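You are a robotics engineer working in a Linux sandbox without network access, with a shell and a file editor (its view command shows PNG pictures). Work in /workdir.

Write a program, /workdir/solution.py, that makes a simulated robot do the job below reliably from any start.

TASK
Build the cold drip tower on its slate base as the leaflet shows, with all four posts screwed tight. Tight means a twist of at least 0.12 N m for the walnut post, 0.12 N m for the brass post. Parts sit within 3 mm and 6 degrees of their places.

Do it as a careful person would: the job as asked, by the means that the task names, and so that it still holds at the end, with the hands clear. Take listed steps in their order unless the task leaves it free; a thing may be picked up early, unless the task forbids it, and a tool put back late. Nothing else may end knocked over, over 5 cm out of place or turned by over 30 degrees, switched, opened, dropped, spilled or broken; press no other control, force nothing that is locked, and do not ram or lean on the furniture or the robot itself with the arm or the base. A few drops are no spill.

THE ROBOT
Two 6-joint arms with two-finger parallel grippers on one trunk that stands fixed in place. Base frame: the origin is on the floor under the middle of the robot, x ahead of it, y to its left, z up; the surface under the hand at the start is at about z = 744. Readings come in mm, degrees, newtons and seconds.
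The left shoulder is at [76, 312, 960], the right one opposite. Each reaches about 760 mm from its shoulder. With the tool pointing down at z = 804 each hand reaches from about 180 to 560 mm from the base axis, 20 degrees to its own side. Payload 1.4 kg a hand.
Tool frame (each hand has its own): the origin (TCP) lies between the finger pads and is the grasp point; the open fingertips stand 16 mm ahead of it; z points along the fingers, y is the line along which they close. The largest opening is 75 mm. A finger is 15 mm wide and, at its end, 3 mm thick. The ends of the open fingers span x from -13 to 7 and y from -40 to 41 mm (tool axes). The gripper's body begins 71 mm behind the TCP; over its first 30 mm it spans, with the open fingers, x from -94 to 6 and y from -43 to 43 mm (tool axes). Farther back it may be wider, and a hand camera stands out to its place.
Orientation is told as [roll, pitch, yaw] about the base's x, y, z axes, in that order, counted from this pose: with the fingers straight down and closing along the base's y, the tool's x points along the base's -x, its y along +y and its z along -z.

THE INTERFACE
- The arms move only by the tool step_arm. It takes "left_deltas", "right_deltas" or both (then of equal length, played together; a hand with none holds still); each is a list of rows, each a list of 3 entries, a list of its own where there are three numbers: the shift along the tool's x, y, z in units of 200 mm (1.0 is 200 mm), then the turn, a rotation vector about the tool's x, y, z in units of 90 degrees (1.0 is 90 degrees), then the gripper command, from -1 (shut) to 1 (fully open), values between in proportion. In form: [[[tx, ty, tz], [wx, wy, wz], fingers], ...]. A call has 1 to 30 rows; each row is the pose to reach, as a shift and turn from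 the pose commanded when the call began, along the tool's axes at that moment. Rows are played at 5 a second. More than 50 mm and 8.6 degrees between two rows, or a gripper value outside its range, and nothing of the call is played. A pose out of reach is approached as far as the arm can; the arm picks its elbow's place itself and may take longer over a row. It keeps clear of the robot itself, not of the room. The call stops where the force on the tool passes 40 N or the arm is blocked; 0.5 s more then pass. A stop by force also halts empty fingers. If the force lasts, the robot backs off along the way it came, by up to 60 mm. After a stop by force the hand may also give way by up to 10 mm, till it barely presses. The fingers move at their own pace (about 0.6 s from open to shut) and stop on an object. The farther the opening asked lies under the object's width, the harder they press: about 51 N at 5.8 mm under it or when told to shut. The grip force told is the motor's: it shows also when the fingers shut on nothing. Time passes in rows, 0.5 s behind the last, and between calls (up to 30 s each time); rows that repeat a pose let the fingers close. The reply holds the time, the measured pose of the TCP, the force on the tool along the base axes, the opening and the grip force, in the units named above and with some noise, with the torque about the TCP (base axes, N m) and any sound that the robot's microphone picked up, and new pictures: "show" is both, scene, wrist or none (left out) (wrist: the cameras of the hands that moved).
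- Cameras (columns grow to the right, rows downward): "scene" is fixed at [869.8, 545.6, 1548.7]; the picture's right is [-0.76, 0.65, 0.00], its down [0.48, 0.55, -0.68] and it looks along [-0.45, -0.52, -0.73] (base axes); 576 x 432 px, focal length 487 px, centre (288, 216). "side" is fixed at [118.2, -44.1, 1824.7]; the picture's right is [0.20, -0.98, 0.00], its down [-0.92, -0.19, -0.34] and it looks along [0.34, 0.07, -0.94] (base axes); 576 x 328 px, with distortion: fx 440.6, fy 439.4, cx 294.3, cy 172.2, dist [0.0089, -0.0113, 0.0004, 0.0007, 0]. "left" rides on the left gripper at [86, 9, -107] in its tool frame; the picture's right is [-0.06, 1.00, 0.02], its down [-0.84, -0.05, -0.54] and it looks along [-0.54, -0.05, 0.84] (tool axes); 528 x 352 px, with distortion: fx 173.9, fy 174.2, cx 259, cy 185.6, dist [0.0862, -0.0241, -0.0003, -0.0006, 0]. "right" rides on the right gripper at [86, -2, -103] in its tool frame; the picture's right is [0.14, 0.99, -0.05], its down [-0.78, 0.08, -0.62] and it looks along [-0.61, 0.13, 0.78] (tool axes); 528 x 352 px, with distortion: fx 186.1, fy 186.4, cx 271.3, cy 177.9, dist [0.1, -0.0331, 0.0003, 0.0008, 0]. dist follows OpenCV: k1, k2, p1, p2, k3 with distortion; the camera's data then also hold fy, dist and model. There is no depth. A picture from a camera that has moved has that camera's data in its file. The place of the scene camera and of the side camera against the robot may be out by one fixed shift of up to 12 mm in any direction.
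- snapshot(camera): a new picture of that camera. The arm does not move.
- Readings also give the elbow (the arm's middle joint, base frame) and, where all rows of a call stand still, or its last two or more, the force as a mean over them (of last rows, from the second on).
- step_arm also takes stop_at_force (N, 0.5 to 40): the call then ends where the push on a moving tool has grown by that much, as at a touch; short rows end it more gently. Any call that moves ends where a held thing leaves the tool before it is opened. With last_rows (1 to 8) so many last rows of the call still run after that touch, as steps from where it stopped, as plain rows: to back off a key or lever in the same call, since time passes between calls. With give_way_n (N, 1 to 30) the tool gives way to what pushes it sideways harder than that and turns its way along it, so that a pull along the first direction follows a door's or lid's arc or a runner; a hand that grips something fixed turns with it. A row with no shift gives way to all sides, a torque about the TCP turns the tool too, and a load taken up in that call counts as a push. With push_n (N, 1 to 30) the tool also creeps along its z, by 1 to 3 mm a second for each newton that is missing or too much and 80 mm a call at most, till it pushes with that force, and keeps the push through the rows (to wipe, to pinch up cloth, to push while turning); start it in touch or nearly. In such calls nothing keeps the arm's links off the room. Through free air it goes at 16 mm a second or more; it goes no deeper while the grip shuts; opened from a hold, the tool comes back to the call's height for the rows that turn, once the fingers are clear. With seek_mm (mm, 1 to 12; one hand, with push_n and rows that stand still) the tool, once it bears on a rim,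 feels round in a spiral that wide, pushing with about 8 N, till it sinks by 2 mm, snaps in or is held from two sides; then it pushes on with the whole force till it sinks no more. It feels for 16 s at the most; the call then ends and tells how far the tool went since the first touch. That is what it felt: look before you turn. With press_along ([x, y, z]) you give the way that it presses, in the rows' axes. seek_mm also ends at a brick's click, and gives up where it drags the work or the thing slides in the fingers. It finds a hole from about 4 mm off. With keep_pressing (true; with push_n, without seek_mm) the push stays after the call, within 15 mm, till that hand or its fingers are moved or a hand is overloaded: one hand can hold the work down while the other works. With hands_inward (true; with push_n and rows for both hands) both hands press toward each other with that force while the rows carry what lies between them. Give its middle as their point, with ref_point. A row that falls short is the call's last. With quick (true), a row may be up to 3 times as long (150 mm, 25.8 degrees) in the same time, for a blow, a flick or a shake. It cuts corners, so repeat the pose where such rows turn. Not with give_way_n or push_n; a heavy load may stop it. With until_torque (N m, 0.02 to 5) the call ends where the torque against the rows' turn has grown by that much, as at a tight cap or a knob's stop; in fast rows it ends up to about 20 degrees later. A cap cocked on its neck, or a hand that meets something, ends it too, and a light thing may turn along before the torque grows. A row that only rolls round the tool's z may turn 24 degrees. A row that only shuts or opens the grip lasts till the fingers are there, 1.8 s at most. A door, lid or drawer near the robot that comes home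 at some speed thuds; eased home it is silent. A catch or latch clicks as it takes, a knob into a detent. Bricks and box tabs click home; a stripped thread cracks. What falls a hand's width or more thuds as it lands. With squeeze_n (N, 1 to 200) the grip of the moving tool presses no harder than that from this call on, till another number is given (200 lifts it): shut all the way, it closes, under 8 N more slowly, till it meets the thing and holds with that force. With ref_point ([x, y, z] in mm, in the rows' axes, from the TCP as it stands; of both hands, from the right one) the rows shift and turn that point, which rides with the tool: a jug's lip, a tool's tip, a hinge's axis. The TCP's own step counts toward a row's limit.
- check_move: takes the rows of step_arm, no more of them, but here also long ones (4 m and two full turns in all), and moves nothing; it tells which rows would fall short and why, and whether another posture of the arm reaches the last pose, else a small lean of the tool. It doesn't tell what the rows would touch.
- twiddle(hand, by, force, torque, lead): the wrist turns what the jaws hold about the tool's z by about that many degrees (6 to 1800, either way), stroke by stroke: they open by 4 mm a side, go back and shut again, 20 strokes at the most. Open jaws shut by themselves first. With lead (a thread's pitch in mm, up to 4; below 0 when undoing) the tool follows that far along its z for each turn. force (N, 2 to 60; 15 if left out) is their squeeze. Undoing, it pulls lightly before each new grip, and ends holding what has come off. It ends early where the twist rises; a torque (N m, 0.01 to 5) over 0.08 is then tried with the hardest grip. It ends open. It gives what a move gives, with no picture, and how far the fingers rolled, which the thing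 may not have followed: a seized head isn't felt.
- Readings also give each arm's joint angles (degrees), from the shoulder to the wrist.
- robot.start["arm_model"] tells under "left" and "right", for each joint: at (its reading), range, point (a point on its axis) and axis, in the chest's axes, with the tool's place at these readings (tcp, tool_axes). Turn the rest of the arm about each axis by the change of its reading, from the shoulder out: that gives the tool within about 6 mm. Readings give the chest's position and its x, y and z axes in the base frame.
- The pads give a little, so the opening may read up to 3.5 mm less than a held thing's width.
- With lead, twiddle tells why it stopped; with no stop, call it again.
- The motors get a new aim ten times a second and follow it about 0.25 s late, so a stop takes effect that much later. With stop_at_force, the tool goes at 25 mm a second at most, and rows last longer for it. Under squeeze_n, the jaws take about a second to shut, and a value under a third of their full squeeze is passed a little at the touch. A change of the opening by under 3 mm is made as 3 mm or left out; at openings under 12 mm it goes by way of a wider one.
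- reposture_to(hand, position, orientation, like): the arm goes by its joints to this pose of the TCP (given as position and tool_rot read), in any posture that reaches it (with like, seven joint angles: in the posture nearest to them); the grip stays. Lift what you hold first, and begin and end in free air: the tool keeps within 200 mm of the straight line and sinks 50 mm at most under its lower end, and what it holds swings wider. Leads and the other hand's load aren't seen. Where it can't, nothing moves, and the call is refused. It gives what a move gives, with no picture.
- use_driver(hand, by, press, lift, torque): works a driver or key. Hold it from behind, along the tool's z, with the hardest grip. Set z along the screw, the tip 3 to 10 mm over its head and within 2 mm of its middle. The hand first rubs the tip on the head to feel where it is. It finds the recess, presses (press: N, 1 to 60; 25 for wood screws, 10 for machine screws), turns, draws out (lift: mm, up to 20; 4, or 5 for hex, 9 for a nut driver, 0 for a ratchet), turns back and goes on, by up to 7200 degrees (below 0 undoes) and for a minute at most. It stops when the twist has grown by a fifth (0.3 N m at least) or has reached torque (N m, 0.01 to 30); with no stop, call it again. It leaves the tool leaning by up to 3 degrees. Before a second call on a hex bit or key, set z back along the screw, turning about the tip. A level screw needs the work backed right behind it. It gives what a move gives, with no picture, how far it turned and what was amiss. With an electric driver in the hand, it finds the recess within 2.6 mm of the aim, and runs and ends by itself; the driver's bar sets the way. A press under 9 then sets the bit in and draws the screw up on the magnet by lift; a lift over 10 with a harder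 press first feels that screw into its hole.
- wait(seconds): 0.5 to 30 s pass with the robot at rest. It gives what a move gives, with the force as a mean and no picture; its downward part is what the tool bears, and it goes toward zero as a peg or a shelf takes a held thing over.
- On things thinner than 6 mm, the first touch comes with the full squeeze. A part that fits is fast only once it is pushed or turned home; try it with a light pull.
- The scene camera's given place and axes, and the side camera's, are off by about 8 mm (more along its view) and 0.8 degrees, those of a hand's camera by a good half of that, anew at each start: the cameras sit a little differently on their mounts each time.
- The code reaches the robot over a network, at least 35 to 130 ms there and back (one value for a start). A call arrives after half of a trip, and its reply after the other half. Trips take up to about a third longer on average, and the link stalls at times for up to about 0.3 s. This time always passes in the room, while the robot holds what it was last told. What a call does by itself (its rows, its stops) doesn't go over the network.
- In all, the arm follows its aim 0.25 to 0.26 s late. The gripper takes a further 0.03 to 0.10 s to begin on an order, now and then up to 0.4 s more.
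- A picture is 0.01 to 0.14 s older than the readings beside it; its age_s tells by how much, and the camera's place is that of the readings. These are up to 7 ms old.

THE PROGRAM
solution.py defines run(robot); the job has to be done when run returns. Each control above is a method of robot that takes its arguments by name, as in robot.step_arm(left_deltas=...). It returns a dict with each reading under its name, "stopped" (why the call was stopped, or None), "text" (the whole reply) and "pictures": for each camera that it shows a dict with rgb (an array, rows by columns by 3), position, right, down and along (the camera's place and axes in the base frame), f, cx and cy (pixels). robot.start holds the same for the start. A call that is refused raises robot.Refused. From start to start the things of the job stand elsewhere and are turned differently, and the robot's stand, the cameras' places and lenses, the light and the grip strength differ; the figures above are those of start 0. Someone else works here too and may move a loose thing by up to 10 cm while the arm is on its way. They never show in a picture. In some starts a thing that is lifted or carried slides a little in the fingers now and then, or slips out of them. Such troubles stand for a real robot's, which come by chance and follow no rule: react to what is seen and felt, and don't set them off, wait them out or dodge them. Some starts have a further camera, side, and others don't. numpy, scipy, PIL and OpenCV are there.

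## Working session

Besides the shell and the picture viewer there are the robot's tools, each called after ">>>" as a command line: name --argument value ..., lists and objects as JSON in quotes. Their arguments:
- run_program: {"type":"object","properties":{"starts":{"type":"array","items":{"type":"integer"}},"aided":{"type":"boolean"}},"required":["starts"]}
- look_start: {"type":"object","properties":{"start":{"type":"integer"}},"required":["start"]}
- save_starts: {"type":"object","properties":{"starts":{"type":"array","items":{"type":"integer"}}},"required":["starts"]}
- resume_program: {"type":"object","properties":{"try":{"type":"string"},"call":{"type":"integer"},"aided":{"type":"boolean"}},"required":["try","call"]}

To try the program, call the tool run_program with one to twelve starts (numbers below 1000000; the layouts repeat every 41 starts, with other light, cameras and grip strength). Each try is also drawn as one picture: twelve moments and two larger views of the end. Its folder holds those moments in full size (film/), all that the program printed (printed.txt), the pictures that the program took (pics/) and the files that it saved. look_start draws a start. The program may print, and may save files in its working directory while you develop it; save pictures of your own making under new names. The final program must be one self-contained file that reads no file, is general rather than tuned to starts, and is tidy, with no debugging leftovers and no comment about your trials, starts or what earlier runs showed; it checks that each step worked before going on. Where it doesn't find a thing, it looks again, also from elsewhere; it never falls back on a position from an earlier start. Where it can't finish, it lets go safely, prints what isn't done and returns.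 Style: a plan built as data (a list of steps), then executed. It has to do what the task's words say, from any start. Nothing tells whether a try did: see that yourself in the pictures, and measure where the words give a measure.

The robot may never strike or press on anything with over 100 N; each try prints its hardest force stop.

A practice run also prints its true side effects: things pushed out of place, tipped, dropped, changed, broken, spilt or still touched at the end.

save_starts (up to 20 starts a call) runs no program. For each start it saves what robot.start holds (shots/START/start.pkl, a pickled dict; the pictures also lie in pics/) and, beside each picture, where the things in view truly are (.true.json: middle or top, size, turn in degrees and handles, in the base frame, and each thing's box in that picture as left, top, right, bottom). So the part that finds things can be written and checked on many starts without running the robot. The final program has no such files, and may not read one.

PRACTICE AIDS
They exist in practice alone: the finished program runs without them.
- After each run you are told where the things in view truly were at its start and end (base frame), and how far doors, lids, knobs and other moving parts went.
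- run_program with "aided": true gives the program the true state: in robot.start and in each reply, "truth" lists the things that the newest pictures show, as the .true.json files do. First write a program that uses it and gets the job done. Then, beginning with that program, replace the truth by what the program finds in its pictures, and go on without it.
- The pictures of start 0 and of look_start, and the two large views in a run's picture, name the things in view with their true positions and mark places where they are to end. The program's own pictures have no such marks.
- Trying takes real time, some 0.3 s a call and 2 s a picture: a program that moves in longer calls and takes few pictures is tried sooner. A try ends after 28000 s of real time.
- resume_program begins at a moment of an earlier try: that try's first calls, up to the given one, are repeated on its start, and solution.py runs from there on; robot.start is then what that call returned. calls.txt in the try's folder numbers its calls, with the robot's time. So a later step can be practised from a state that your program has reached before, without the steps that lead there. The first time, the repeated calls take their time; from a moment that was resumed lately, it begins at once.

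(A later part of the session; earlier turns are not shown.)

```bash
cd /workdir && cat src/i*.py
```

```text
# ---------------------------------------------------------------- building

ATTEMPTS = 9
FEELING = [1.0, 1.8, 1.4, 2.4, 1.8, 3.0]
HOVER = 5.0
CLEAR_SHARE = 0.56
MOST_TURNS = 7
LIGHT_SQUEEZE, FIRM_SQUEEZE = 17, 42
TIGHT_TWIST = 0.16


class Builder:
    """Carries out the steps of the plan."""

    def __init__(self, robot):
        self.world = World(robot.start)
        self.arms = Arms(robot, self.world)
        self.planner = Planner(self.world, self.arms)
        self.watcher = Watcher(self.world, self.arms, self.planner)
        self.built = {}
        self.grasp = None

    def begin(self):
        self.watcher.survey([step.shape for step in PLAN])
        self.built["base"] = base = self.world.base
        if base.pose[0, 0] < 0:
            base.pose = base.pose @ turn(EZ, 180)

    def carry_out(self, step):
        """Do one step; each failure is followed by a fresh and somewhat different attempt."""
        failures = []
        for _ in range(ATTEMPTS):
            self.planner.whim = min(len(failures), 4)
            self.watcher.least_share = LEAST_SHARE - 0.03 * min(len(failures), 5)
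            try:
                if failures:
                    self.recover(failures)
                if step.name not in self.built:
                    self.bring(step)
                if step.name in self.built:
                    if step.screwed:
                        self.screw(step)
                    return
            except Failed as failure:
                failures.append(failure)
        raise failures[-1] if failures else Failed(f"no hand can bring the {step.name} to its place")

    def seat_of(self, step):
        """The step's seat; where no fit guides the part, it lies halfway from its support's middle to the tower's."""
        scale, supports = self.world.scale, [self.built[name] for name in step.on]
        place = np.array([step.x, 0, step.z]) * scale
        if not step.entry:
            place[:2] += inverse(supports[0].pose)[:2, 3] / 2
        return Seat(supports, shift(place), step.entry * scale, step.clear * scale, step.drop, leeway=1.2)

    def loose(self):
        return [t for t in self.world.things if t.shape in GRIPS and t not in self.built.values()]

    def misfit(self, thing, seat):
        """How far a thing is beside and above a seat, and by what angle it is askew."""
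        pose = inverse(self.world.goal(seat)) @ self.world.pose_of(thing, self.arms.postures)
        offset = rotated(self.world.goal(seat), pose[:3, 3])
        turned = 0 if thing.shape.round else abs((heading(pose[:, 0]) + 90) % 180 - 90)
        return norm(offset[:2]), offset[2], max(lean(pose), turned)

    def is_seated(self, thing, seat, proud=0.0):
        beside, above, askew = self.misfit(thing, seat)
        return beside < (3.2 if seat.entry else 2) and -6 < above < max(2.5, 0.12 * seat.entry) + proud and askew < 4.5

    def bring(self, step):
        """Carry the step's part to its seat, or to a resting place on the way."""
        seat = self.seat_of(step)
        spares = [self.seat_of(later) for later in PLAN[PLAN.index(step) + 1:][:1] if later.shape is step.shape]
        grasp = self.grasp or self.choose(step.shape, seat, spares)
        thing, proud = grasp.thing, step.drop if step.screwed else 0
        if not self.grasp and not self.is_seated(thing, seat, proud):
            self.pick(grasp)
        if self.grasp:
            self.put(thing, grasp.seat)
        final = grasp.seat.supports == seat.supports and norm((grasp.seat.pose - seat.pose)[:3, 3]) < 5
        if final and not self.is_seated(thing, seat, proud):
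            self.watcher.examine(thing)
        if self.is_seated(thing, seat, proud):
            self.built[step.name] = thing
            self.attach(thing, seat, proud, (0.8, 0.8, 0.6 + proud / 4, 0.2, 0.2, 0.4))
        elif final:
            raise Failed(f"the {step.name} does not sit in its place")

    def choose(self, shape, seat, spares):
        """A grasp of a loose part of this shape that has just been seen from nearby."""
        for _ in range(4):
            things = [t for t in self.loose() if t.shape is shape]
            if not things:
                self.watcher.seek([shape])
                if all(t.shape is not shape for t in self.loose()):
                    self.world.phantoms = []
                    break
                continue
            grasp = max((self.planner.grasp(t, seat, spares) for t in things),
                        key=lambda grasp: grasp.merit + 100 * bool(grasp.thing.seat))
            eye = (self.world.pose_of(grasp.thing) @ grasp.way[0] @ self.world.mounts[grasp.hand])[:3, 3]
            if self.watcher.inspect(grasp.thing, grasp.hand, [eye], self.loose()):
                return self.planner.grasp(grasp.thing, seat, spares)
        raise Failed(f"the {shape.name} was not found")

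    def pick(self, grasp):
        world, arms, thing, hand, grip = self.world, self.arms, grasp.thing, grasp.hand, grasp.grip
        if not np.isfinite(grasp.merit):
            raise Failed(f"no hand can take the {thing.shape.name} to its place")

        def stance(back=0.0):
            return backed(world.pose_of(thing) @ grasp.way[0], back)

        self.watcher.park(OTHER[hand])
        arms.grip(hand, grip.opening(world.scale, PICK_SPARE))
        self.watcher.go(hand, stance(BACK))
        self.watcher.expect([hand], [thing])
        arms.glide(hand, stance(BACK - 12), stance(16))
        arms.settle(hand, stance(16), learning=0.3)
        self.watcher.expect([hand], [thing])
        arms.glide(hand, stance(10), stance(), step=4)
        for allowed in (1.5, 2.2, 4.5):
            arms.settle(hand, stance())
            if norm((stance() - arms.tool(hand))[:3, 3]) < allowed:
                break
        else:
            raise Failed(f"the fingers did not get round the {thing.shape.name}")
        width = arms.grip(hand, 0, squeeze_n=grip.squeeze)
        if abs(width - grip.width * world.scale) > 4:
            raise Failed(f"the fingers did not close on the {thing.shape.name}")
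        miss = twist_between(np.eye(4), inverse(arms.tool(hand)) @ stance()) * (1, 0, 1, 0, 1, 0)
        way, held = world.pose_of(thing) @ grasp.way, twisted(np.eye(4), miss) @ inverse(grasp.way[0])
        spread = (1.5, 1.2, 1.5, 4, 2, 3) if grip.aside else (1.5, 0.6, 1.5, 1, 2.5, 1)
        world.reset(thing, held, spread, shift(EZ * grip.bite - held[:3, 3]), holder=hand)
        self.grasp = grasp
        arms.glide(hand, *way[1:], step=5)
        self.check_grip()
        self.watcher.expect([hand], [thing])

    def is_gripping(self):
        return self.arms.postures[self.grasp.hand].opening > self.grasp.grip.width * self.world.scale - 5

    def check_grip(self):
        if not self.is_gripping():
            raise Failed(f"the {self.grasp.thing.shape.name} slipped out of the fingers")

    def tool_for(self, thing, near, goal):
        """The tool's pose that brings the held thing to the goal, turned as little as may be from `near`."""
        pose = aligned(near @ thing.pose, goal[:3, 2])
        if not thing.shape.round:
            pose = goal @ turn(EZ, 180 * (pose[:3, 0] @ goal[:3, 0] < 0))
        return shift(goal[:3, 3] - pose[:3, 3]) @ pose @ inverse(thing.pose)

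    def watch_way(self, hand, seat, way, eyes=()):
        """Bring the other hand to watch this one's way into a seat; returns whether that was possible."""
        return self.watcher.watch(OTHER[hand], raised(self.world.goal(seat), seat.entry + 8)[:3, 3],
                                  [(way[-2] @ self.world.mounts[hand])[:3, 3], *eyes], 25,
                                  other_way=[*way, raised(way[0], 15), backed(way[-1], BACK)])

    def arrive(self, hand, seat, way):
        """Bring the hand to the start of its way in, and the other hand to watch; returns those that can see."""
        world, watcher, other = self.world, self.watcher, OTHER[hand]
        start = inverse(world.goal(seat)) @ way[0]
        watching = self.watch_way(hand, seat, way)
        if watching:
            watcher.expect([other], seat.supports)
        if not watching or watcher.route(hand, world.goal(seat) @ start) is None:
            watcher.park(other)
            watching = False
        watcher.go(hand, world.goal(seat) @ start)
        return [hand, other] if watching or self.watch_way(hand, seat, way) else [hand]

    def put(self, thing, seat):
        """Lower the held thing into a seat under the eyes of both cameras, and let go."""
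        world, arms, watcher, hand = self.world, self.arms, self.watcher, thing.holder
        way = self.planner.way_in(thing, seat)
        if way is None:
            raise Failed(f"the {thing.shape.name} cannot be put down the way it is held")

        def tool(height):
            return self.tool_for(thing, way[-1], raised(world.goal(seat), height))

        def look(doubt=0.0):
            self.check_grip()
            world.loosen(thing.slot, doubt * np.array((1.5, 0.2, 1.5, 0.5, 2, 0.5)), shift(-thing.pose[:3, 3]))
            return watcher.expect(hands, [thing] + seat.supports)

        hands = self.arrive(hand, seat, way)
        look(doubt=1)
        if seat.clear:
            way = way @ inverse(way[-1]) @ tool(seat.drop)
            arms.settle(hand, way[0], learning=0.3)
            look()
            arms.glide(hand, *way[1:-2])
        arms.settle(hand, tool(seat.entry + 2 * HOVER), learning=0.3)
        unclear = look() < CLEAR_SHARE
        for count, radius in enumerate(FEELING):
            arms.settle(hand, tool(seat.entry + HOVER), learning=0.25)
            if (count in (2, 4) or unclear and not count) and self.watch_way(hand, seat, way, [arms.views[OTHER[hand]].eye]):
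                hands = [hand, OTHER[hand]]
                look(doubt=1)
            look()
            if self.misfit(thing, seat)[0] > 2:
                arms.settle(hand, tool(seat.entry + HOVER), learning=0.25)
                look()
            if seat.entry > seat.drop:
                arms.feel(hand, tool(seat.entry), HOVER, min(6, seat.entry + 1.5), radius)
            else:
                arms.lower(hand, tool(0), seat.entry + HOVER, 1.5)
            look(doubt=0.4)
            if self.has_entered(thing, seat):
                break
        else:
            raise Failed(f"the {thing.shape.name} did not go into its place")
        for extra in (2, 3, 3, 4, 6, 9):
            above = self.misfit(thing, seat)[1]
            if above < 2 or (above < seat.drop + 1.5 and seat.drop > 3.5):
                break
            arms.lower(hand, tool(above), 0, min(20, above + extra - seat.drop * (seat.drop > 8)))
            look()
        self.let_go(thing, seat)
        arms.glide(hand, backed(arms.tool(hand), BACK), step=6)
        watcher.expect(hands, [thing])

    def has_entered(self, thing, seat):
        beside, above, _ = self.misfit(thing, seat)
        return (beside < seat.leeway and above < max(2.5, seat.drop + 1)
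                or seat.entry > 0 and beside < 4 and above < max(seat.entry - 3, seat.entry / 2))

    def attach(self, thing, seat, height, spread):
        """Note that a thing stands at this height over a seat."""
        parent = seat.supports[0] if len(seat.supports) == 1 else seat.supports[0].parent
        pose = raised(self.world.goal(seat), height)
        self.world.reset(thing, inverse(self.world.pose_of(parent)) @ pose, spread, parent=parent)

    def let_go(self, thing, seat):
        hand, above = thing.holder, self.misfit(thing, seat)[1]
        self.arms.grip(hand, self.planner.widest_opening(thing))
        self.arms.droops[hand], self.grasp = DROOP, None
        self.attach(thing, seat, min(max(above, 0), 6) / 2, (1.5, 1.5, 2.5, 2, 2, 1))
        thing.seat = seat

    def screw(self, step):
        """Run a post down in light strokes, each begun with a firm twist, until that twist meets resistance."""
        world, arms, post = self.world, self.arms, self.built[step.name]
        opening = GRIPS[post.shape][0].opening(world.scale, 22)
        hand, holds = self.planner.sweep(post, opening)

        def stroke():
            return shift(world.pose_of(post)[:3, 3]) @ holds

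        def look():
            world.loosen(post.slot, (0, 0, 0.8, 0, 0, 0))
            world.loosen(world.base.slot, 2 * LOOSE_DRIFT)
            self.watcher.expect([hand], [post, post.parent])

        def twist():
            arms.follow(hand, stroke()[[1, 2, 2]])
            return arms.reply[hand + "_torque"][2]

        self.watcher.park(OTHER[hand])
        self.watcher.go(hand, backed(stroke()[0], BACK))
        arms.grip(hand, opening)
        look()
        idle = []
        for _ in range(3):
            arms.glide(hand, stroke()[0])
            idle.append(twist())
        arms.glide(hand, stroke()[0])
        tight, turned = 0, 0
        while tight < 2 and turned < MOST_TURNS * 360:
            look()
            arms.grip(hand, 0, squeeze_n=FIRM_SQUEEZE)
            tight = tight + 1 if twist() - np.mean(idle) > TIGHT_TWIST else 0
            if not tight:
                arms.grip(hand, 0, squeeze_n=LIGHT_SQUEEZE)
                arms.follow(hand, stroke()[3:])
            arms.grip(hand, opening)
            back = stroke()[:2 if tight else -1][::-1]
            arms.follow(hand, back)
            turned += STROKE_STEP * len(back)
        arms.glide(hand, backed(stroke()[0], BACK))
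        look()
        self.watcher.examine(post)
        if tight < 2 or not self.is_seated(post, self.seat_of(step)):
            raise Failed(f"the {step.name} did not come tight")
        self.attach(post, self.seat_of(step), 0, (0.4, 0.4, 0.5, 0.2, 0.2, 0.4))

    def recover(self, failures):
        """Bring the hands into free air after a failure, and look for what has been lost."""
        world, arms, watcher, failure = self.world, self.arms, self.watcher, failures[-1]
        lost = None
        if self.grasp:
            thing, hand, seat = self.grasp.thing, self.grasp.hand, self.grasp.seat
            arms.grip(hand, 0)
            if not self.is_gripping():
                if self.misfit(thing, seat)[0] < 10:
                    self.attach(thing, seat, 0, (3, 3, 3, 4, 4, 2))
                    thing.seat = seat
                else:
                    lost = thing.shape, watcher.middle(thing)
                    world.things.remove(thing)
                arms.droops[hand], self.grasp = DROOP, None
        for hand in SIDE:
            self.withdraw(hand)
        if lost:
            watcher.seek([lost[0]], lost[1])
        elif isinstance(failure, Missed) and failure.thing in self.built.values():
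            if self.grasp:
                watcher.park(self.grasp.hand)
            watcher.seek([BASE], world.base.pose[:3, 3])
        elif self.grasp and len(failures) % 2 == 0:
            self.set_down()

    def withdraw(self, hand):
        arms, planner = self.arms, self.planner
        empty = hand in self.watcher.free_hands()
        if empty and arms.openings[hand] == 0:
            arms.grip(hand, min(FULL_OPENING, arms.postures[hand].opening + RELEASE_SPARE))
        if planner.clearance(hand, arms.joints(hand), planner.tool_balls(hand)) < 8:
            poses = backed(arms.tool(hand), np.linspace(BACK, 8, 7)) if empty else raised(arms.tool(hand), np.linspace(LIFT, 5, 5))
            poses = poses[planner.room(hand, backward(self.world.stands[hand], poses)) > 1]
            if len(poses):
                arms.glide(hand, poses[0], step=6)

    def set_down(self):
        """Put the held thing on any free place."""
        thing = self.grasp.thing
        for lying in (False, True):
            for seat in self.planner.resting_places(thing, lying):
                if self.planner.way_in(thing, seat) is not None:
                    self.grasp.seat = seat
                    return self.put(thing, seat)
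        raise Failed(f"no place was found to set the {thing.shape.name} down")

    def finish(self):
        """Leave the hands empty and clear of the work."""
        for _ in range(3):
            try:
                for hand in SIDE:
                    self.withdraw(hand)
                if self.grasp and self.is_gripping():
                    self.set_down()
                for hand in SIDE:
                    self.watcher.park(hand)
                return
            except Failed as failure:
                print(f"While clearing the hands: {failure}.")


def run(robot):
    builder, steps = Builder(robot), list(PLAN)
    try:
        builder.begin()
        while steps:
            builder.carry_out(steps[0])
            steps.pop(0)
    except Failed as failure:
        print(f"Stopped, because {failure}. Not done: {', '.join(step.name for step in steps)}.")
    if builder.built:
        builder.finish()
```

```bash
cd /workdir && cat src/c*.py
```

```text
# ---------------------------------------------------------------- pictures

ROBOT_SOLIDS = np.array([block((-160, -430, 790), (160, 430, 860)), block((-100, -110, 0), (100, 110, 790)),
                         block((-60, -60, 0), (60, 60, 1800))]
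                        + [prism(0, *profile) @ inverse(stand) for stand in STANDS.values()
                           for profile in (((56, -100), (66, 30)), ((66, 30), (36, 130)))])
ROBOT_SHADE = ROBOT_SOLIDS[:3] - (0, 0, 0, 8)


@dataclass
class Posture:
    """An arm's readings, and what turns them into true joint angles."""
    joints: np.ndarray
    opening: float
    terms: np.ndarray
    slack: np.ndarray


def error_terms(joints, command):
    """What each joint's error is made of: an offset, sag and play under its load, backlash and a gain."""
    load = gravity_torques(joints)
    terms = [np.ones(6), load, np.tanh(load / 0.05), np.tanh((command - joints) / 0.4), joints / 100]
    return np.hstack([np.diag(term) for term in terms])


def posture_of(hand, reply, command):
    joints = read_joints(hand, reply)
    return Posture(joints, reply[hand + "_gripper_width"], error_terms(joints, command), np.zeros(6))


TERM_SPREAD = np.array([[0.6, 0.9, 1.0, 3.0, 2.0, 2.5], [0.01, 0.07, 0.13, 0.45, 0.6, 0.5],
                        [0.01, 0.1, 0.1, 0.2, 0.2, 0.1], [0.2, 0.05, 0.05, 0.1, 0.15, 0.2], [0.4] * 6]).ravel()
USUAL_ERRORS = np.r_[np.zeros(24), 0.2, 0.3, 0.3, 0.3, 0, 0]
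MOUNT_SPREAD = np.array([2.7, 2.7, 5.3, 0.3, 0.3, 0.3])
STAND_SPREAD = np.array([12.0, 3.5, 4.5, 0.25, 0.4, 0.1])
STAND_PITCH = -0.75
QUIRK_SPREAD = np.array([0.16, 0.22, 0.22, 0.3, 0.3, 0.3])
SLACK_SPREAD = np.array([0.05, 0.04, 0.04, 0.07, 0.07, 0.08])


class View:
    """A picture from a hand camera, with the postures of both arms at that time."""

    def __init__(self, hand, picture, postures):
        self.hand, self.postures, self.posture = hand, postures, postures[hand]
        self.rgb = np.asarray(picture["rgb"], np.uint8)
        self.smooth = cv2.GaussianBlur(self.rgb.astype(np.float32), (0, 0), 0.6)
        self.size = np.array(self.rgb.shape[1::-1])
        self.focus = np.array([picture["f"], picture.get("fy", picture["f"])])
        self.centre = np.array([picture["cx"], picture["cy"]]) - 0.5
        self.lens = np.array(picture.get("dist", np.zeros(5)), float)
        r2 = np.linspace(0, 3, 100) ** 2
        rising = 1 + 3 * self.lens[0] * r2 + 5 * self.lens[1] * r2 ** 2 > 0.5
        self.field = r2[np.cumprod(rising) > 0][-1]
        self.pose = np.eye(4)
        self.free = np.ones(self.rgb.shape[:2], np.uint8)

    @property
    def eye(self):
        return self.pose[:3, 3]

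    def project(self, points):
        """Pixels of the points, and whether they fall inside the picture."""
        local = (points - self.eye) @ self.pose[:3, :3]
        depth = np.maximum(local[..., 2], 1e-3)
        x, y = local[..., 0] / depth, local[..., 1] / depth
        r2 = x * x + y * y
        ahead = r2 < self.field
        r2 = np.minimum(r2, self.field)
        k1, k2, p1, p2 = self.lens[:4]
        gain = 1 + r2 * (k1 + k2 * r2) + 2 * (p1 * y + p2 * x) * ahead
        pixels = np.stack([x * gain + p2 * r2, y * gain + p1 * r2], axis=-1) * self.focus + self.centre
        return pixels, ahead & np.all((pixels > 2) & (pixels < self.size - 3), axis=-1)

    def rays(self, pixels):
        """Directions of the pixels in the camera's frame."""
        flat = ((pixels - self.centre) / self.focus).reshape(-1, 1, 2)
        flat = cv2.undistortPointsIter(flat, np.eye(3), self.lens, None, None, (3, 30, 1e-7))
        return unit(np.c_[flat[:, 0], np.ones(len(flat))])

    def lookup(self, image, pixels):
        index = np.clip(np.rint(pixels), 0, self.size - 1).astype(int)
        return image[index[..., 1], index[..., 0]]

    def sees(self, points):
        pixels, inside = self.project(points)
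        return pixels, inside & (self.lookup(self.free, pixels) > 0)

    def colours(self, pixels):
        spots = pixels.reshape(len(pixels), -1, 2).astype(np.float32)
        found = cv2.remap(self.smooth, spots, None, cv2.INTER_CUBIC, borderMode=cv2.BORDER_REPLICATE)
        return found.reshape(pixels.shape[:-1] + (3,))

    def mask_gripper(self, tool, margin):
        self.free[:] = 1
        for corners in gripper_hulls(self.posture.opening):
            pixels = np.clip(self.project(placed(tool, corners))[0], -3000, 3000)
            cv2.fillConvexPoly(self.free, cv2.convexHull(np.rint(pixels).astype(np.int32)), 0)
        self.free = cv2.erode(self.free, np.ones((2 * margin + 1,) * 2, np.uint8))

    def trace(self, samples):
        """Edge samples in the picture: pixels, outward normals, length per mm, and trust."""
        points = samples[..., 0, :]
        pixels = self.project(points)[0]
        along, first, second = ((self.project(points + 0.1 * samples[..., k, :])[0] - pixels) * 10
                                for k in (1, 2, 3))
        normals = unit(along)[..., ::-1] * (1, -1)
        first, second = np.sum(first * normals, axis=-1), np.sum(second * normals, axis=-1)
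        normals *= np.where(first + second > 0, -1, 1)[..., None]
        border = first * second > 0
        narrow = np.minimum(np.abs(first), np.abs(second))
        broad = np.maximum(np.abs(first), np.abs(second))
        trust = np.where(border, np.clip(broad / 4, 0.2, 1), 0.6 * np.clip(narrow - 3, 0, 1))
        return pixels, normals, norm(along), trust, border


def agreement(offsets, strengths, moved, width):
    """How well each of the edges found agrees with an outline that is moved by so many pixels."""
    return strengths * np.exp(-0.5 * ((offsets - moved[..., None]) / width) ** 2)


class Sighting:
    """The edges that a view shows near the expected outline of one thing."""

    PEAKS = 4
    NOISE = 0.55

    def __init__(self, view, samples, spacing, origin, links, covariance, least_reach):
        pixels, normals, stretch, trust, border = view.trace(samples)
        keep = trust > 0.1
        self.pixels, self.normals, self.points = pixels[keep], normals[keep], samples[keep, 0]
        self.border = border[keep]
        self.trust = (trust * np.minimum(stretch * spacing / 2.5, 1))[keep]
        gradient = np.stack([np.sum((view.project(self.points + 0.1 * axis)[0] - self.pixels) * self.normals, axis=1)
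                             for axis in np.eye(3)], axis=1) * 10
        arms = self.points - origin
        self.slopes = np.c_[gradient, np.cross(arms, gradient) * RAD, np.sum(arms * gradient, axis=1) / 100,
                            self.normals, self.border]
        self.view, self.links = view, links
        own = self.slopes[:, :7]
        doubt = np.sqrt(np.sum(own @ (links @ covariance @ links.T) * own, axis=1))
        self.doubt = max(np.percentile(doubt, 80) if keep.any() else 0, least_reach)
        self.moved = np.zeros(len(own))
        self.looseness = 0.2 + 0.3 * min(self.doubt, 3)
        self.support = 0.0

    def search(self):
        """Find the strongest edges across the outline."""
        reach = min(np.ceil(2.5 * self.doubt + 2), 14)
        steps = np.arange(-reach - 1, reach + 1.1, 0.5)
        sideways = self.normals[:, ::-1] * (1, -1)
        grid = (self.pixels[:, None, None] + self.normals[:, None, None] * steps[:, None, None]
                + sideways[:, None, None] * np.array([-1.2, 0, 1.2])[:, None])
        strip = self.view.colours(grid)
        line = strip.mean(axis=2)
        rise = norm(line[:, 2:] - line[:, :-2])
        slant = norm(strip[:, 1:-1, 2] - strip[:, 1:-1, 0]) / 2.4
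        before, here, after = rise[:, :-2], rise[:, 1:-1], rise[:, 2:]
        strength = here ** 2 / (here ** 2 + 16) / (1 + (2.2 * slant[:, 1:-1] / (here + 1)) ** 4)
        strength *= here / (cv2.dilate(rise, np.ones((1, 13), np.uint8))[:, 1:-1] + 1e-6)
        strength *= (here > before) & (here >= after)
        place = steps[2:-2] + 0.25 * (after - before) / np.maximum(2 * here - before - after, 1e-6)
        best = np.argsort(-strength, axis=1)[:, :self.PEAKS]
        self.strengths = np.take_along_axis(strength, best, axis=1)
        self.offsets = np.clip(np.take_along_axis(place, best, axis=1), -20, 20)

    def _matches(self, moved, width):
        return agreement(self.offsets, self.strengths, moved, width)

    def equations(self, width):
        """Normal equations for the state, with this picture's own small shift and blur taken out."""
        matches = self._matches(self.moved, width)
        total = matches.sum(axis=1) + 1e-9
        aims = np.sum(matches * self.offsets, axis=1) / total
        weighted = self.slopes.T * (self.trust * total / (total + 0.15) / self.NOISE ** 2)
        matrix, vector = weighted @ self.slopes, weighted @ aims
        own = matrix[7:, 7:] + np.diag(np.array([self.looseness, self.looseness, 0.15]) ** -2)
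        self.own = np.linalg.solve(own, np.c_[matrix[7:, :7], vector[7:]])
        reduced = np.c_[matrix[:7, :7], vector[:7]] - matrix[:7, 7:] @ self.own
        return reduced[:, :7], reduced[:, 7]

    def follow(self, step):
        change = self.links @ step
        own = self.own[:, 7] - self.own[:, :7] @ change
        self.moved = self.slopes @ np.r_[change, own]
        self.looseness = np.sqrt(0.12 ** 2 + 0.35 * own[:2] @ own[:2])
        matches = self._matches(self.slopes[:, :7] @ change, 0.9).max(axis=1)
        weights = self.trust * np.where(self.border, 1, 0.3)
        self.support = np.minimum(1.5 * matches, 1) @ weights / weights.sum()


# ------------------------------------------------------------- world model

HELD_DRIFT = np.array([0.4, 0.25, 0.4, 0.2, 0.4, 0.2])
BUILT_DRIFT = np.array([0.12, 0.12, 0.08, 0.03, 0.03, 0.05])
LOOSE_DRIFT = np.array([0.5, 0.5, 0.02, 0.005, 0.005, 0.3])


@dataclass(eq=False)
class Thing:
    """A part; its pose is in the frame of the hand that holds it, or of the thing it is built on."""
    shape: Shape
    pose: np.ndarray
    slot: slice
    holder: str = None
    parent: "Thing" = None
    seat: "Seat" = None


@dataclass
class Seat:
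    """Where a part is to stand: a pose on each of its supports.

    The part enters its fit at the height `entry` over that place, is free of
    everything at `clear`, and may be let go at `drop` when it is within `leeway` of the middle.
    """
    supports: list
    pose: np.ndarray
    entry: float = 0.0
    clear: float = 0.0
    drop: float = 0.0
    leeway: float = 6.0


class World:
    """One joint estimate of the arms' errors, the cameras' mounts, the parts' scale and poses.

    What the error terms leave unexplained is an arm's quirk, which holds only near the posture of its last picture.
    """

    SCALE = 0

    def __init__(self, start):
        self.scale = 1.0
        self.base = self.top = self.bare = self.clutter = self.pegs = None
        self.things, self.phantoms = [], []
        self.greys = {}
        self.covariance = np.array([[2.5 ** 2]])
        self.errors, self.stands, self.mounts = {}, {}, {}
        self.quirks, self.anchors = dict.fromkeys(SIDE, np.zeros(6)), dict.fromkeys(SIDE, JOINT_LOW)
        self.error_slots, self.quirk_slots, self.stand_slots, self.mount_slots = {}, {}, {}, {}
        for hand in SIDE:
            picture = start["pictures"][hand]
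            camera = shift(picture["position"])
            axes = np.transpose([picture["right"], picture["down"], picture["along"]])
            camera[:3, :3] = Rotation.from_matrix(axes).as_matrix()
            self.mounts[hand] = inverse(read_pose(hand, start)) @ camera
            self.errors[hand] = USUAL_ERRORS
            self.stands[hand] = STANDS[hand] @ turn(EY, STAND_PITCH)
            self.error_slots[hand] = self._new_slot(TERM_SPREAD)
            self.quirk_slots[hand] = self._new_slot(QUIRK_SPREAD)
            self.stand_slots[hand] = self._new_slot(STAND_SPREAD)
            self.mount_slots[hand] = self._new_slot(MOUNT_SPREAD, attitude_of(self.mounts[hand]))

    @property
    def table(self):
        return self.base.pose[2, 3]

    def _new_slot(self, spread, axes=np.eye(4)):
        slot = slice(len(self.covariance), len(self.covariance) + len(spread))
        self.covariance = np.pad(self.covariance, (0, len(spread)))
        self.loosen(slot, spread, axes)
        return slot

    def loosen(self, slot, spread, axes=np.eye(4)):
        """Add doubt to a slot; for a pose, along and about the axes of a frame set off from its origin."""
        turning = np.eye(len(spread))
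        if len(spread) == 6:
            turning = twist_transfer(axes[:3, 3], np.zeros(3)) @ np.kron(np.eye(2), axes[:3, :3])
        self.covariance[slot, slot] += turning @ np.diag(np.square(spread)) @ turning.T

    def add(self, shape, pose, spread):
        self.things.append(Thing(shape, pose, self._new_slot(spread)))
        return self.things[-1]

    def reset(self, thing, pose, spread, axes=np.eye(4), holder=None, parent=None):
        thing.pose, thing.holder, thing.parent, thing.seat = pose, holder, parent, None
        self.covariance[thing.slot] = 0
        self.covariance[:, thing.slot] = 0
        self.loosen(thing.slot, spread, axes)

    def familiarity(self, hand, joints):
        return np.exp(-(norm(joints - self.anchors[hand]) / 35) ** 2)

    def drift(self, things, postures):
        """Allow for what may have changed since the last pictures."""
        for hand, posture in postures.items():
            kept, slot = 0.995 * self.familiarity(hand, posture.joints), self.quirk_slots[hand]
            self.quirks[hand], self.anchors[hand] = kept * self.quirks[hand], posture.joints
            self.covariance[slot] *= kept
            self.covariance[:, slot] *= kept
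            self.loosen(slot, np.sqrt(1 - kept ** 2) * QUIRK_SPREAD)
            self.loosen(self.error_slots[hand], 0.01 * TERM_SPREAD)
        for thing in things:
            self.loosen(thing.slot, HELD_DRIFT if thing.holder else BUILT_DRIFT if thing.parent else LOOSE_DRIFT)

    def offsets(self, hand, joints, terms):
        """How much the true joint angles exceed these readings."""
        return terms @ self.errors[hand] + self.familiarity(hand, joints) * self.quirks[hand]

    def true_joints(self, hand, posture):
        return posture.joints + self.offsets(hand, posture.joints, posture.terms) + posture.slack

    def frames(self, hand, posture):
        return link_frames(self.stands[hand], self.true_joints(hand, posture))

    def tool(self, hand, posture):
        return self.frames(hand, posture)[6]

    def carrier(self, thing, postures=None):
        """The frame in which a thing's pose is kept."""
        if thing.holder:
            return self.tool(thing.holder, postures[thing.holder])
        return self.pose_of(thing.parent, postures) if thing.parent else np.eye(4)

    def pose_of(self, thing, postures=None):
        return self.carrier(thing, postures) @ thing.pose

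    def goal(self, seat):
        """The pose of a seat; between two supports it lies along their line."""
        poses = [self.pose_of(support) @ seat.pose for support in seat.supports]
        if len(poses) == 1:
            return aligned(poses[0], rotated(aligned(self.pose_of(seat.supports[0]), EZ), seat.pose[:3, 2]))
        return shift(np.mean(poses, axis=0)[:3, 3]) @ turn(EZ, heading((poses[0] - poses[1])[:3, 3]))

    def solids(self, shape, pose):
        return shape.solids * (1, 1, 1, self.scale) @ inverse(pose)

    def aim(self, view, margin=2):
        """Set the view's camera pose and gripper mask from the present estimate."""
        tool = self.tool(view.hand, view.posture)
        view.pose = tool @ self.mounts[view.hand]
        view.mask_gripper(tool, margin)

    def outline(self, shape, poses, eye, stride):
        """Edge samples of a shape at each pose, in the base frame."""
        eyes = np.einsum("nij,ni->nj", poses[:, :3, :3], eye - poses[:, :3, 3]) / self.scale
        samples, seen = shape.outline(eyes, stride)
        samples = rotated(poses[:, None], samples) * self.scale
        samples[:, :, 0] += poses[:, None, :3, 3]
        return samples, seen

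    def behind_other_arm(self, view, points):
        hand = OTHER[view.hand]
        posture = view.postures[hand]
        balls = arm_balls(self.frames(hand, posture), hand_balls(posture.opening, self.mounts[hand]))
        centres, spots = balls[:, :3] - view.eye, points - view.eye
        along = unit(spots) @ centres.T
        crossed = norm(centres) ** 2 - along ** 2 < (balls[:, 3] + 3) ** 2
        return np.any(crossed & (along > 0) & (along < norm(spots)[..., None] + 3), axis=-1)


class Adjustment:
    """Least-squares update of the world model from a set of views."""

    DRAWS = np.r_[np.zeros((1, 6)), np.random.default_rng(0).normal(size=(600, 6))]

    def __init__(self, world, views):
        self.world, self.views = world, views
        postures = {id(p): (hand, p) for view in views for hand, p in view.postures.items()
                    if hand == view.hand or any(t.holder == hand for t in world.things)}.values()
        self.postures = [posture for _, posture in postures]
        self.known = len(world.covariance)
        self.covariance = np.pad(world.covariance, (0, 6 * len(postures)))
        self.covariance[self.known:, self.known:] = np.diag(np.ravel(
            [SLACK_SPREAD ** 2 + (1 - world.familiarity(hand, p.joints) ** 2) * QUIRK_SPREAD ** 2 for hand, p in postures]))
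        self.prior = self.information = np.linalg.inv(self.covariance)
        self.gone = np.concatenate([np.zeros(self.known)] + [p.slack for p in self.postures])
        self.before = [(world, name, copy(getattr(world, name)))
                       for name in ("scale", "errors", "quirks", "stands", "mounts", "covariance")]
        self.before += [(t, "pose", t.pose) for t in world.things] + [(p, "slack", p.slack) for p in self.postures]

    def undo(self):
        for owner, name, value in self.before:
            setattr(owner, name, copy(value))

    def _slack_slot(self, posture):
        first = self.known + 6 * [id(p) for p in self.postures].index(id(posture))
        return slice(first, first + 6)

    def tool_links(self, hand, posture):
        """How the tool twists about the base's origin as the state changes."""
        frames = self.world.frames(hand, posture)
        slope = twist_transfer(frames[6, :3, 3], np.zeros(3)) @ jacobian(frames)
        links = self.rider_links(np.eye(4), self.world.stands[hand], self.world.stand_slots[hand])
        links[:, self.world.error_slots[hand]] = slope @ posture.terms
        links[:, self.world.quirk_slots[hand]] = slope * self.world.familiarity(hand, posture.joints)
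        links[:, self._slack_slot(posture)] = slope
        return links

    def rider_links(self, tool, pose, slot):
        """The same for something whose pose is kept in the tool's frame."""
        links = np.zeros((6, len(self.gone)))
        links[:, slot] = twist_transfer((tool @ pose)[:3, 3], np.zeros(3)) @ np.kron(np.eye(2), tool[:3, :3])
        return links

    def thing_links(self, thing, postures):
        links = self.rider_links(self.world.carrier(thing, postures), thing.pose, thing.slot)
        if thing.holder:
            return links + self.tool_links(thing.holder, postures[thing.holder])
        return links + self.thing_links(thing.parent, postures) if thing.parent else links

    def mount_links(self, view):
        world = self.world
        return self.rider_links(world.tool(view.hand, view.posture), world.mounts[view.hand],
                                world.mount_slots[view.hand])

    def solve(self, terms):
        """The step of the state that best meets the (links, matrix, vector) terms."""
        matrix, vector = self.prior.copy(), -self.prior @ self.gone
        for links, own_matrix, own_vector in terms:
            used = np.flatnonzero(links.any(axis=0))
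            links = links[:, used]
            matrix[np.ix_(used, used)] += links.T @ own_matrix @ links
            vector[used] += links.T @ own_vector
        self.information = matrix
        return np.linalg.solve(matrix, vector)

    def apply(self, step):
        world = self.world
        self.gone += step
        world.scale *= 1 + step[world.SCALE] / 100
        for hand in SIDE:
            world.errors[hand] = world.errors[hand] + step[world.error_slots[hand]]
            world.quirks[hand] = world.quirks[hand] + step[world.quirk_slots[hand]]
            world.stands[hand] = twisted(world.stands[hand], step[world.stand_slots[hand]])
            world.mounts[hand] = twisted(world.mounts[hand], step[world.mount_slots[hand]])
        for thing in world.things:
            thing.pose = twisted(thing.pose, step[thing.slot])
        for posture in self.postures:
            posture.slack = posture.slack + step[self._slack_slot(posture)]
        self.covariance = np.linalg.inv(self.information)
        known = self.covariance[:self.known, :self.known]
        world.covariance = (known + known.T) / 2
        for view in self.views:
            world.aim(view)

    def _sighting(self, view, samples, spacing, origin, links, scaled, least_reach):
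        links = np.r_[twist_transfer(np.zeros(3), origin) @ links, np.zeros((1, len(self.gone)))]
        links[6, self.world.SCALE] = scaled
        sighting = Sighting(view, samples, spacing, origin, links, self.covariance, least_reach)
        if sighting.trust.sum() < 3:
            return None
        sighting.search()
        return sighting

    def _finger_sightings(self, view, least_reach):
        tool = self.world.tool(view.hand, view.posture)
        samples = rotated(tool, finger_edges(view.posture.opening))
        samples[:, 0] += tool[:3, 3]
        samples = samples[view.project(samples[:, 0])[1]]
        yield None, self._sighting(view, samples, EDGE_STEP, tool[:3, 3], -self.mount_links(view), 0, least_reach)

    def _thing_sightings(self, view, things, least_reach):
        world = self.world
        camera_links = self.tool_links(view.hand, view.posture) + self.mount_links(view)
        poses = {thing: world.pose_of(thing, view.postures) for thing in world.things}
        middles = {t: placed(poses[t], EZ * t.shape.height / 2) - view.eye for t in world.things}
        sizes = {t: np.arcsin(min(1, 1.1 * np.hypot(t.shape.radius, t.shape.height / 2) / norm(middles[t])))
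                 for t in world.things}
        for thing in things:
            pose, distance = poses[thing], norm(middles[thing])
            if distance > 3.4 * view.focus[0] + 100 or middles[thing] @ view.pose[:3, 2] < -thing.shape.radius / 2:
                continue
            stride = max(1, int(2.0 * distance / view.focus[0] / EDGE_STEP))
            samples, seen = world.outline(thing.shape, pose[None], view.eye, stride)
            samples = samples[seen & view.sees(samples[:, :, 0])[1]]
            if len(samples) < 4:
                continue
            blockers = [world.solids(t.shape, poses[t]) for t in world.things
                        if t is not thing and not t.shape.clear
                        and unit(middles[t]) @ unit(middles[thing]) > np.cos(sizes[t] + sizes[thing])]
            samples = samples[~hidden(np.concatenate(blockers + [ROBOT_SHADE]), samples[:, 0], view.eye, 0.8)
                              & ~world.behind_other_arm(view, samples[:, 0])]
            links = self.thing_links(thing, view.postures) - camera_links
            yield thing, self._sighting(view, samples, EDGE_STEP * stride, pose[:3, 3], links, 1, least_reach)

    def _guess(self, sightings):
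        """Move outlines together to the best of many states that are drawn from the present doubt."""
        if all(sighting.doubt < 0.7 for sighting in sightings):
            return
        slopes, trust, offsets, strengths = map(np.concatenate, zip(
            *[(s.slopes[:, :7] @ s.links, s.trust, s.offsets, s.strengths) for s in sightings]))
        used = np.flatnonzero(slopes.any(axis=0))
        motions = slopes[:, used] @ np.linalg.cholesky(self.covariance[np.ix_(used, used)] + 1e-7 * np.eye(len(used)))
        powers, modes = np.linalg.eigh(motions.T * trust @ motions / trust.sum())
        motions, sizes = motions @ modes[:, -6:], np.sqrt(np.maximum(powers[-6:], 1e-6))
        chosen = np.searchsorted(np.cumsum(trust), np.linspace(0.005, 0.995, 100) * trust.sum())
        best = np.zeros((1, 6))
        for pixels, count, width in ((6, 600, 1.2), (1.0, 40, 0.9), (0.4, 30, 0.7)):
            spread = np.minimum(1.4 * sizes ** 2 / (sizes ** 2 + 0.2), pixels / sizes)
            draws = (best[:, None] + spread * self.DRAWS[:count]).reshape(-1, 6)
            fit = agreement(offsets[chosen], strengths[chosen], draws @ motions[chosen].T, width).max(axis=-1).mean(axis=-1)
            best = draws[np.argsort(0.006 * norm(draws) ** 2 - fit)[:8]]
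        for sighting, moved in zip(sightings, np.split(motions @ best[0], np.cumsum([len(s.trust) for s in sightings]))):
            sighting.moved = moved

    def fit_edges(self, things, steady=(), fingers=False, rounds=2):
        """Fit the outlines of the things, the steady ones as one scene; returns the sightings of each."""
        found = []
        for view in self.views:
            self.world.aim(view)
        for count in range(rounds):
            least_reach = 0.3 if count else 0.6
            found = [pair for view in self.views for pair in self._thing_sightings(view, things, least_reach)]
            if fingers:
                found += [pair for view in self.views for pair in self._finger_sightings(view, least_reach)]
            found = [(thing, sighting) for thing, sighting in found if sighting]
            for group in ([[s for thing, s in found if thing in steady and s.view is view] for view in self.views]
                          + [[s] for thing, s in found if thing not in steady]):
                self._guess(group)
            for width in (1.0, 0.7, 0.6) if count else (1.4, 1.2, 1.0, 0.8, 0.7):
                step = self.solve((s.links, *s.equations(width)) for _, s in found)
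                for _, sighting in found:
                    sighting.follow(step)
            self.apply(step)
        return {thing: [s for t, s in found if t is thing] for thing in things + [None]}

    def fit_features(self, matches):
        """Make matched picture features agree with the cameras' poses."""
        for width in (0.08, 0.05, 0.03, 0.015, 0.008, 0.005, 0.003, 0.003):
            links = {view: twist_transfer(np.zeros(3), view.eye)
                     @ (self.tool_links(view.hand, view.posture) + self.mount_links(view)) for view in self.views}
            terms = []
            for first, second, a, b in matches:
                a, b, line = rotated(first.pose, a), rotated(second.pose, b), first.eye - second.eye
                normal = np.cross(a, b)
                turn_a, turn_b = np.cross(a, np.cross(b, line)), np.cross(b, np.cross(line, a))
                size = np.hypot(norm(turn_a), norm(turn_b))
                miss = normal @ line / size
                normal -= np.outer(normal @ unit(line), unit(line))
                slopes = np.c_[normal, turn_a * RAD, -normal, turn_b * RAD] / size[:, None]
                weighted = slopes.T / (1 + (miss / width) ** 2) ** 2 / max(width, 0.012) ** 2
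                terms.append((np.r_[links[first], links[second]], weighted @ slopes, -weighted @ miss))
            self.apply(self.solve(terms))


def match_features(world, views):
    """Pairs of views with the rays of the features that both show."""
    detector = cv2.SIFT_create(900, contrastThreshold=0.012, enable_precise_upscale=True)
    features = {}
    for view in views:
        world.aim(view, margin=8)
        keys, codes = detector.detectAndCompute(cv2.cvtColor(view.rgb, cv2.COLOR_RGB2GRAY), view.free)
        if len(keys) > 10:
            rays = view.rays(np.array([key.pt for key in keys]))
            spots = placed(view.pose, rays * 2000)
            keep = view.project(spots)[1] & ~world.behind_other_arm(view, spots)
            if keep.sum() > 10:
                features[view] = rays[keep], np.sqrt(codes / codes.sum(axis=1, keepdims=True))[keep]
    matches = []
    for first, second in combinations(features, 2):
        likeness = features[first][1] @ features[second][1].T
        partner = likeness.argmax(axis=1)
        gaps = 1 + np.partition(-likeness, 1, axis=1)[:, :2]
        good = (gaps[:, 0] < 0.6 * gaps[:, 1]) & (likeness.argmax(axis=0)[partner] == np.arange(len(partner)))
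        if good.sum() >= 10 and norm(first.eye - second.eye) > 30:
            matches.append((first, second, features[first][0][good], features[second][0][partner[good]]))
    return matches


def fit_mount(world, views):
    """Locate a camera on its hand by the fingers, which stand still while the background blurs."""
    view = copy(views[0])
    view.smooth = np.mean([other.smooth for other in views], axis=0)
    view.pose = world.mounts[view.hand]
    samples = finger_edges(view.posture.opening)
    across = 1.5 * view.trace(samples)[1]
    span = np.arange(-10, 11)
    shifts = rotated(view.pose, list(product(span, span, 2 * span)))
    pixels, inside = view.project(samples[:, 0] - shifts[:, None])
    rise = np.log((view.colours(pixels + across).sum(axis=-1) + 60) / (view.colours(pixels - across).sum(axis=-1) + 60))
    adjustment = Adjustment(world, [view])
    step = np.zeros(len(adjustment.gone))
    step[world.mount_slots[view.hand]][:3] = shifts[np.argmax(np.sum(rise * inside, axis=1))]
    adjustment.apply(step)
    return adjustment.fit_edges([], fingers=True, rounds=4)[None][0].support
```

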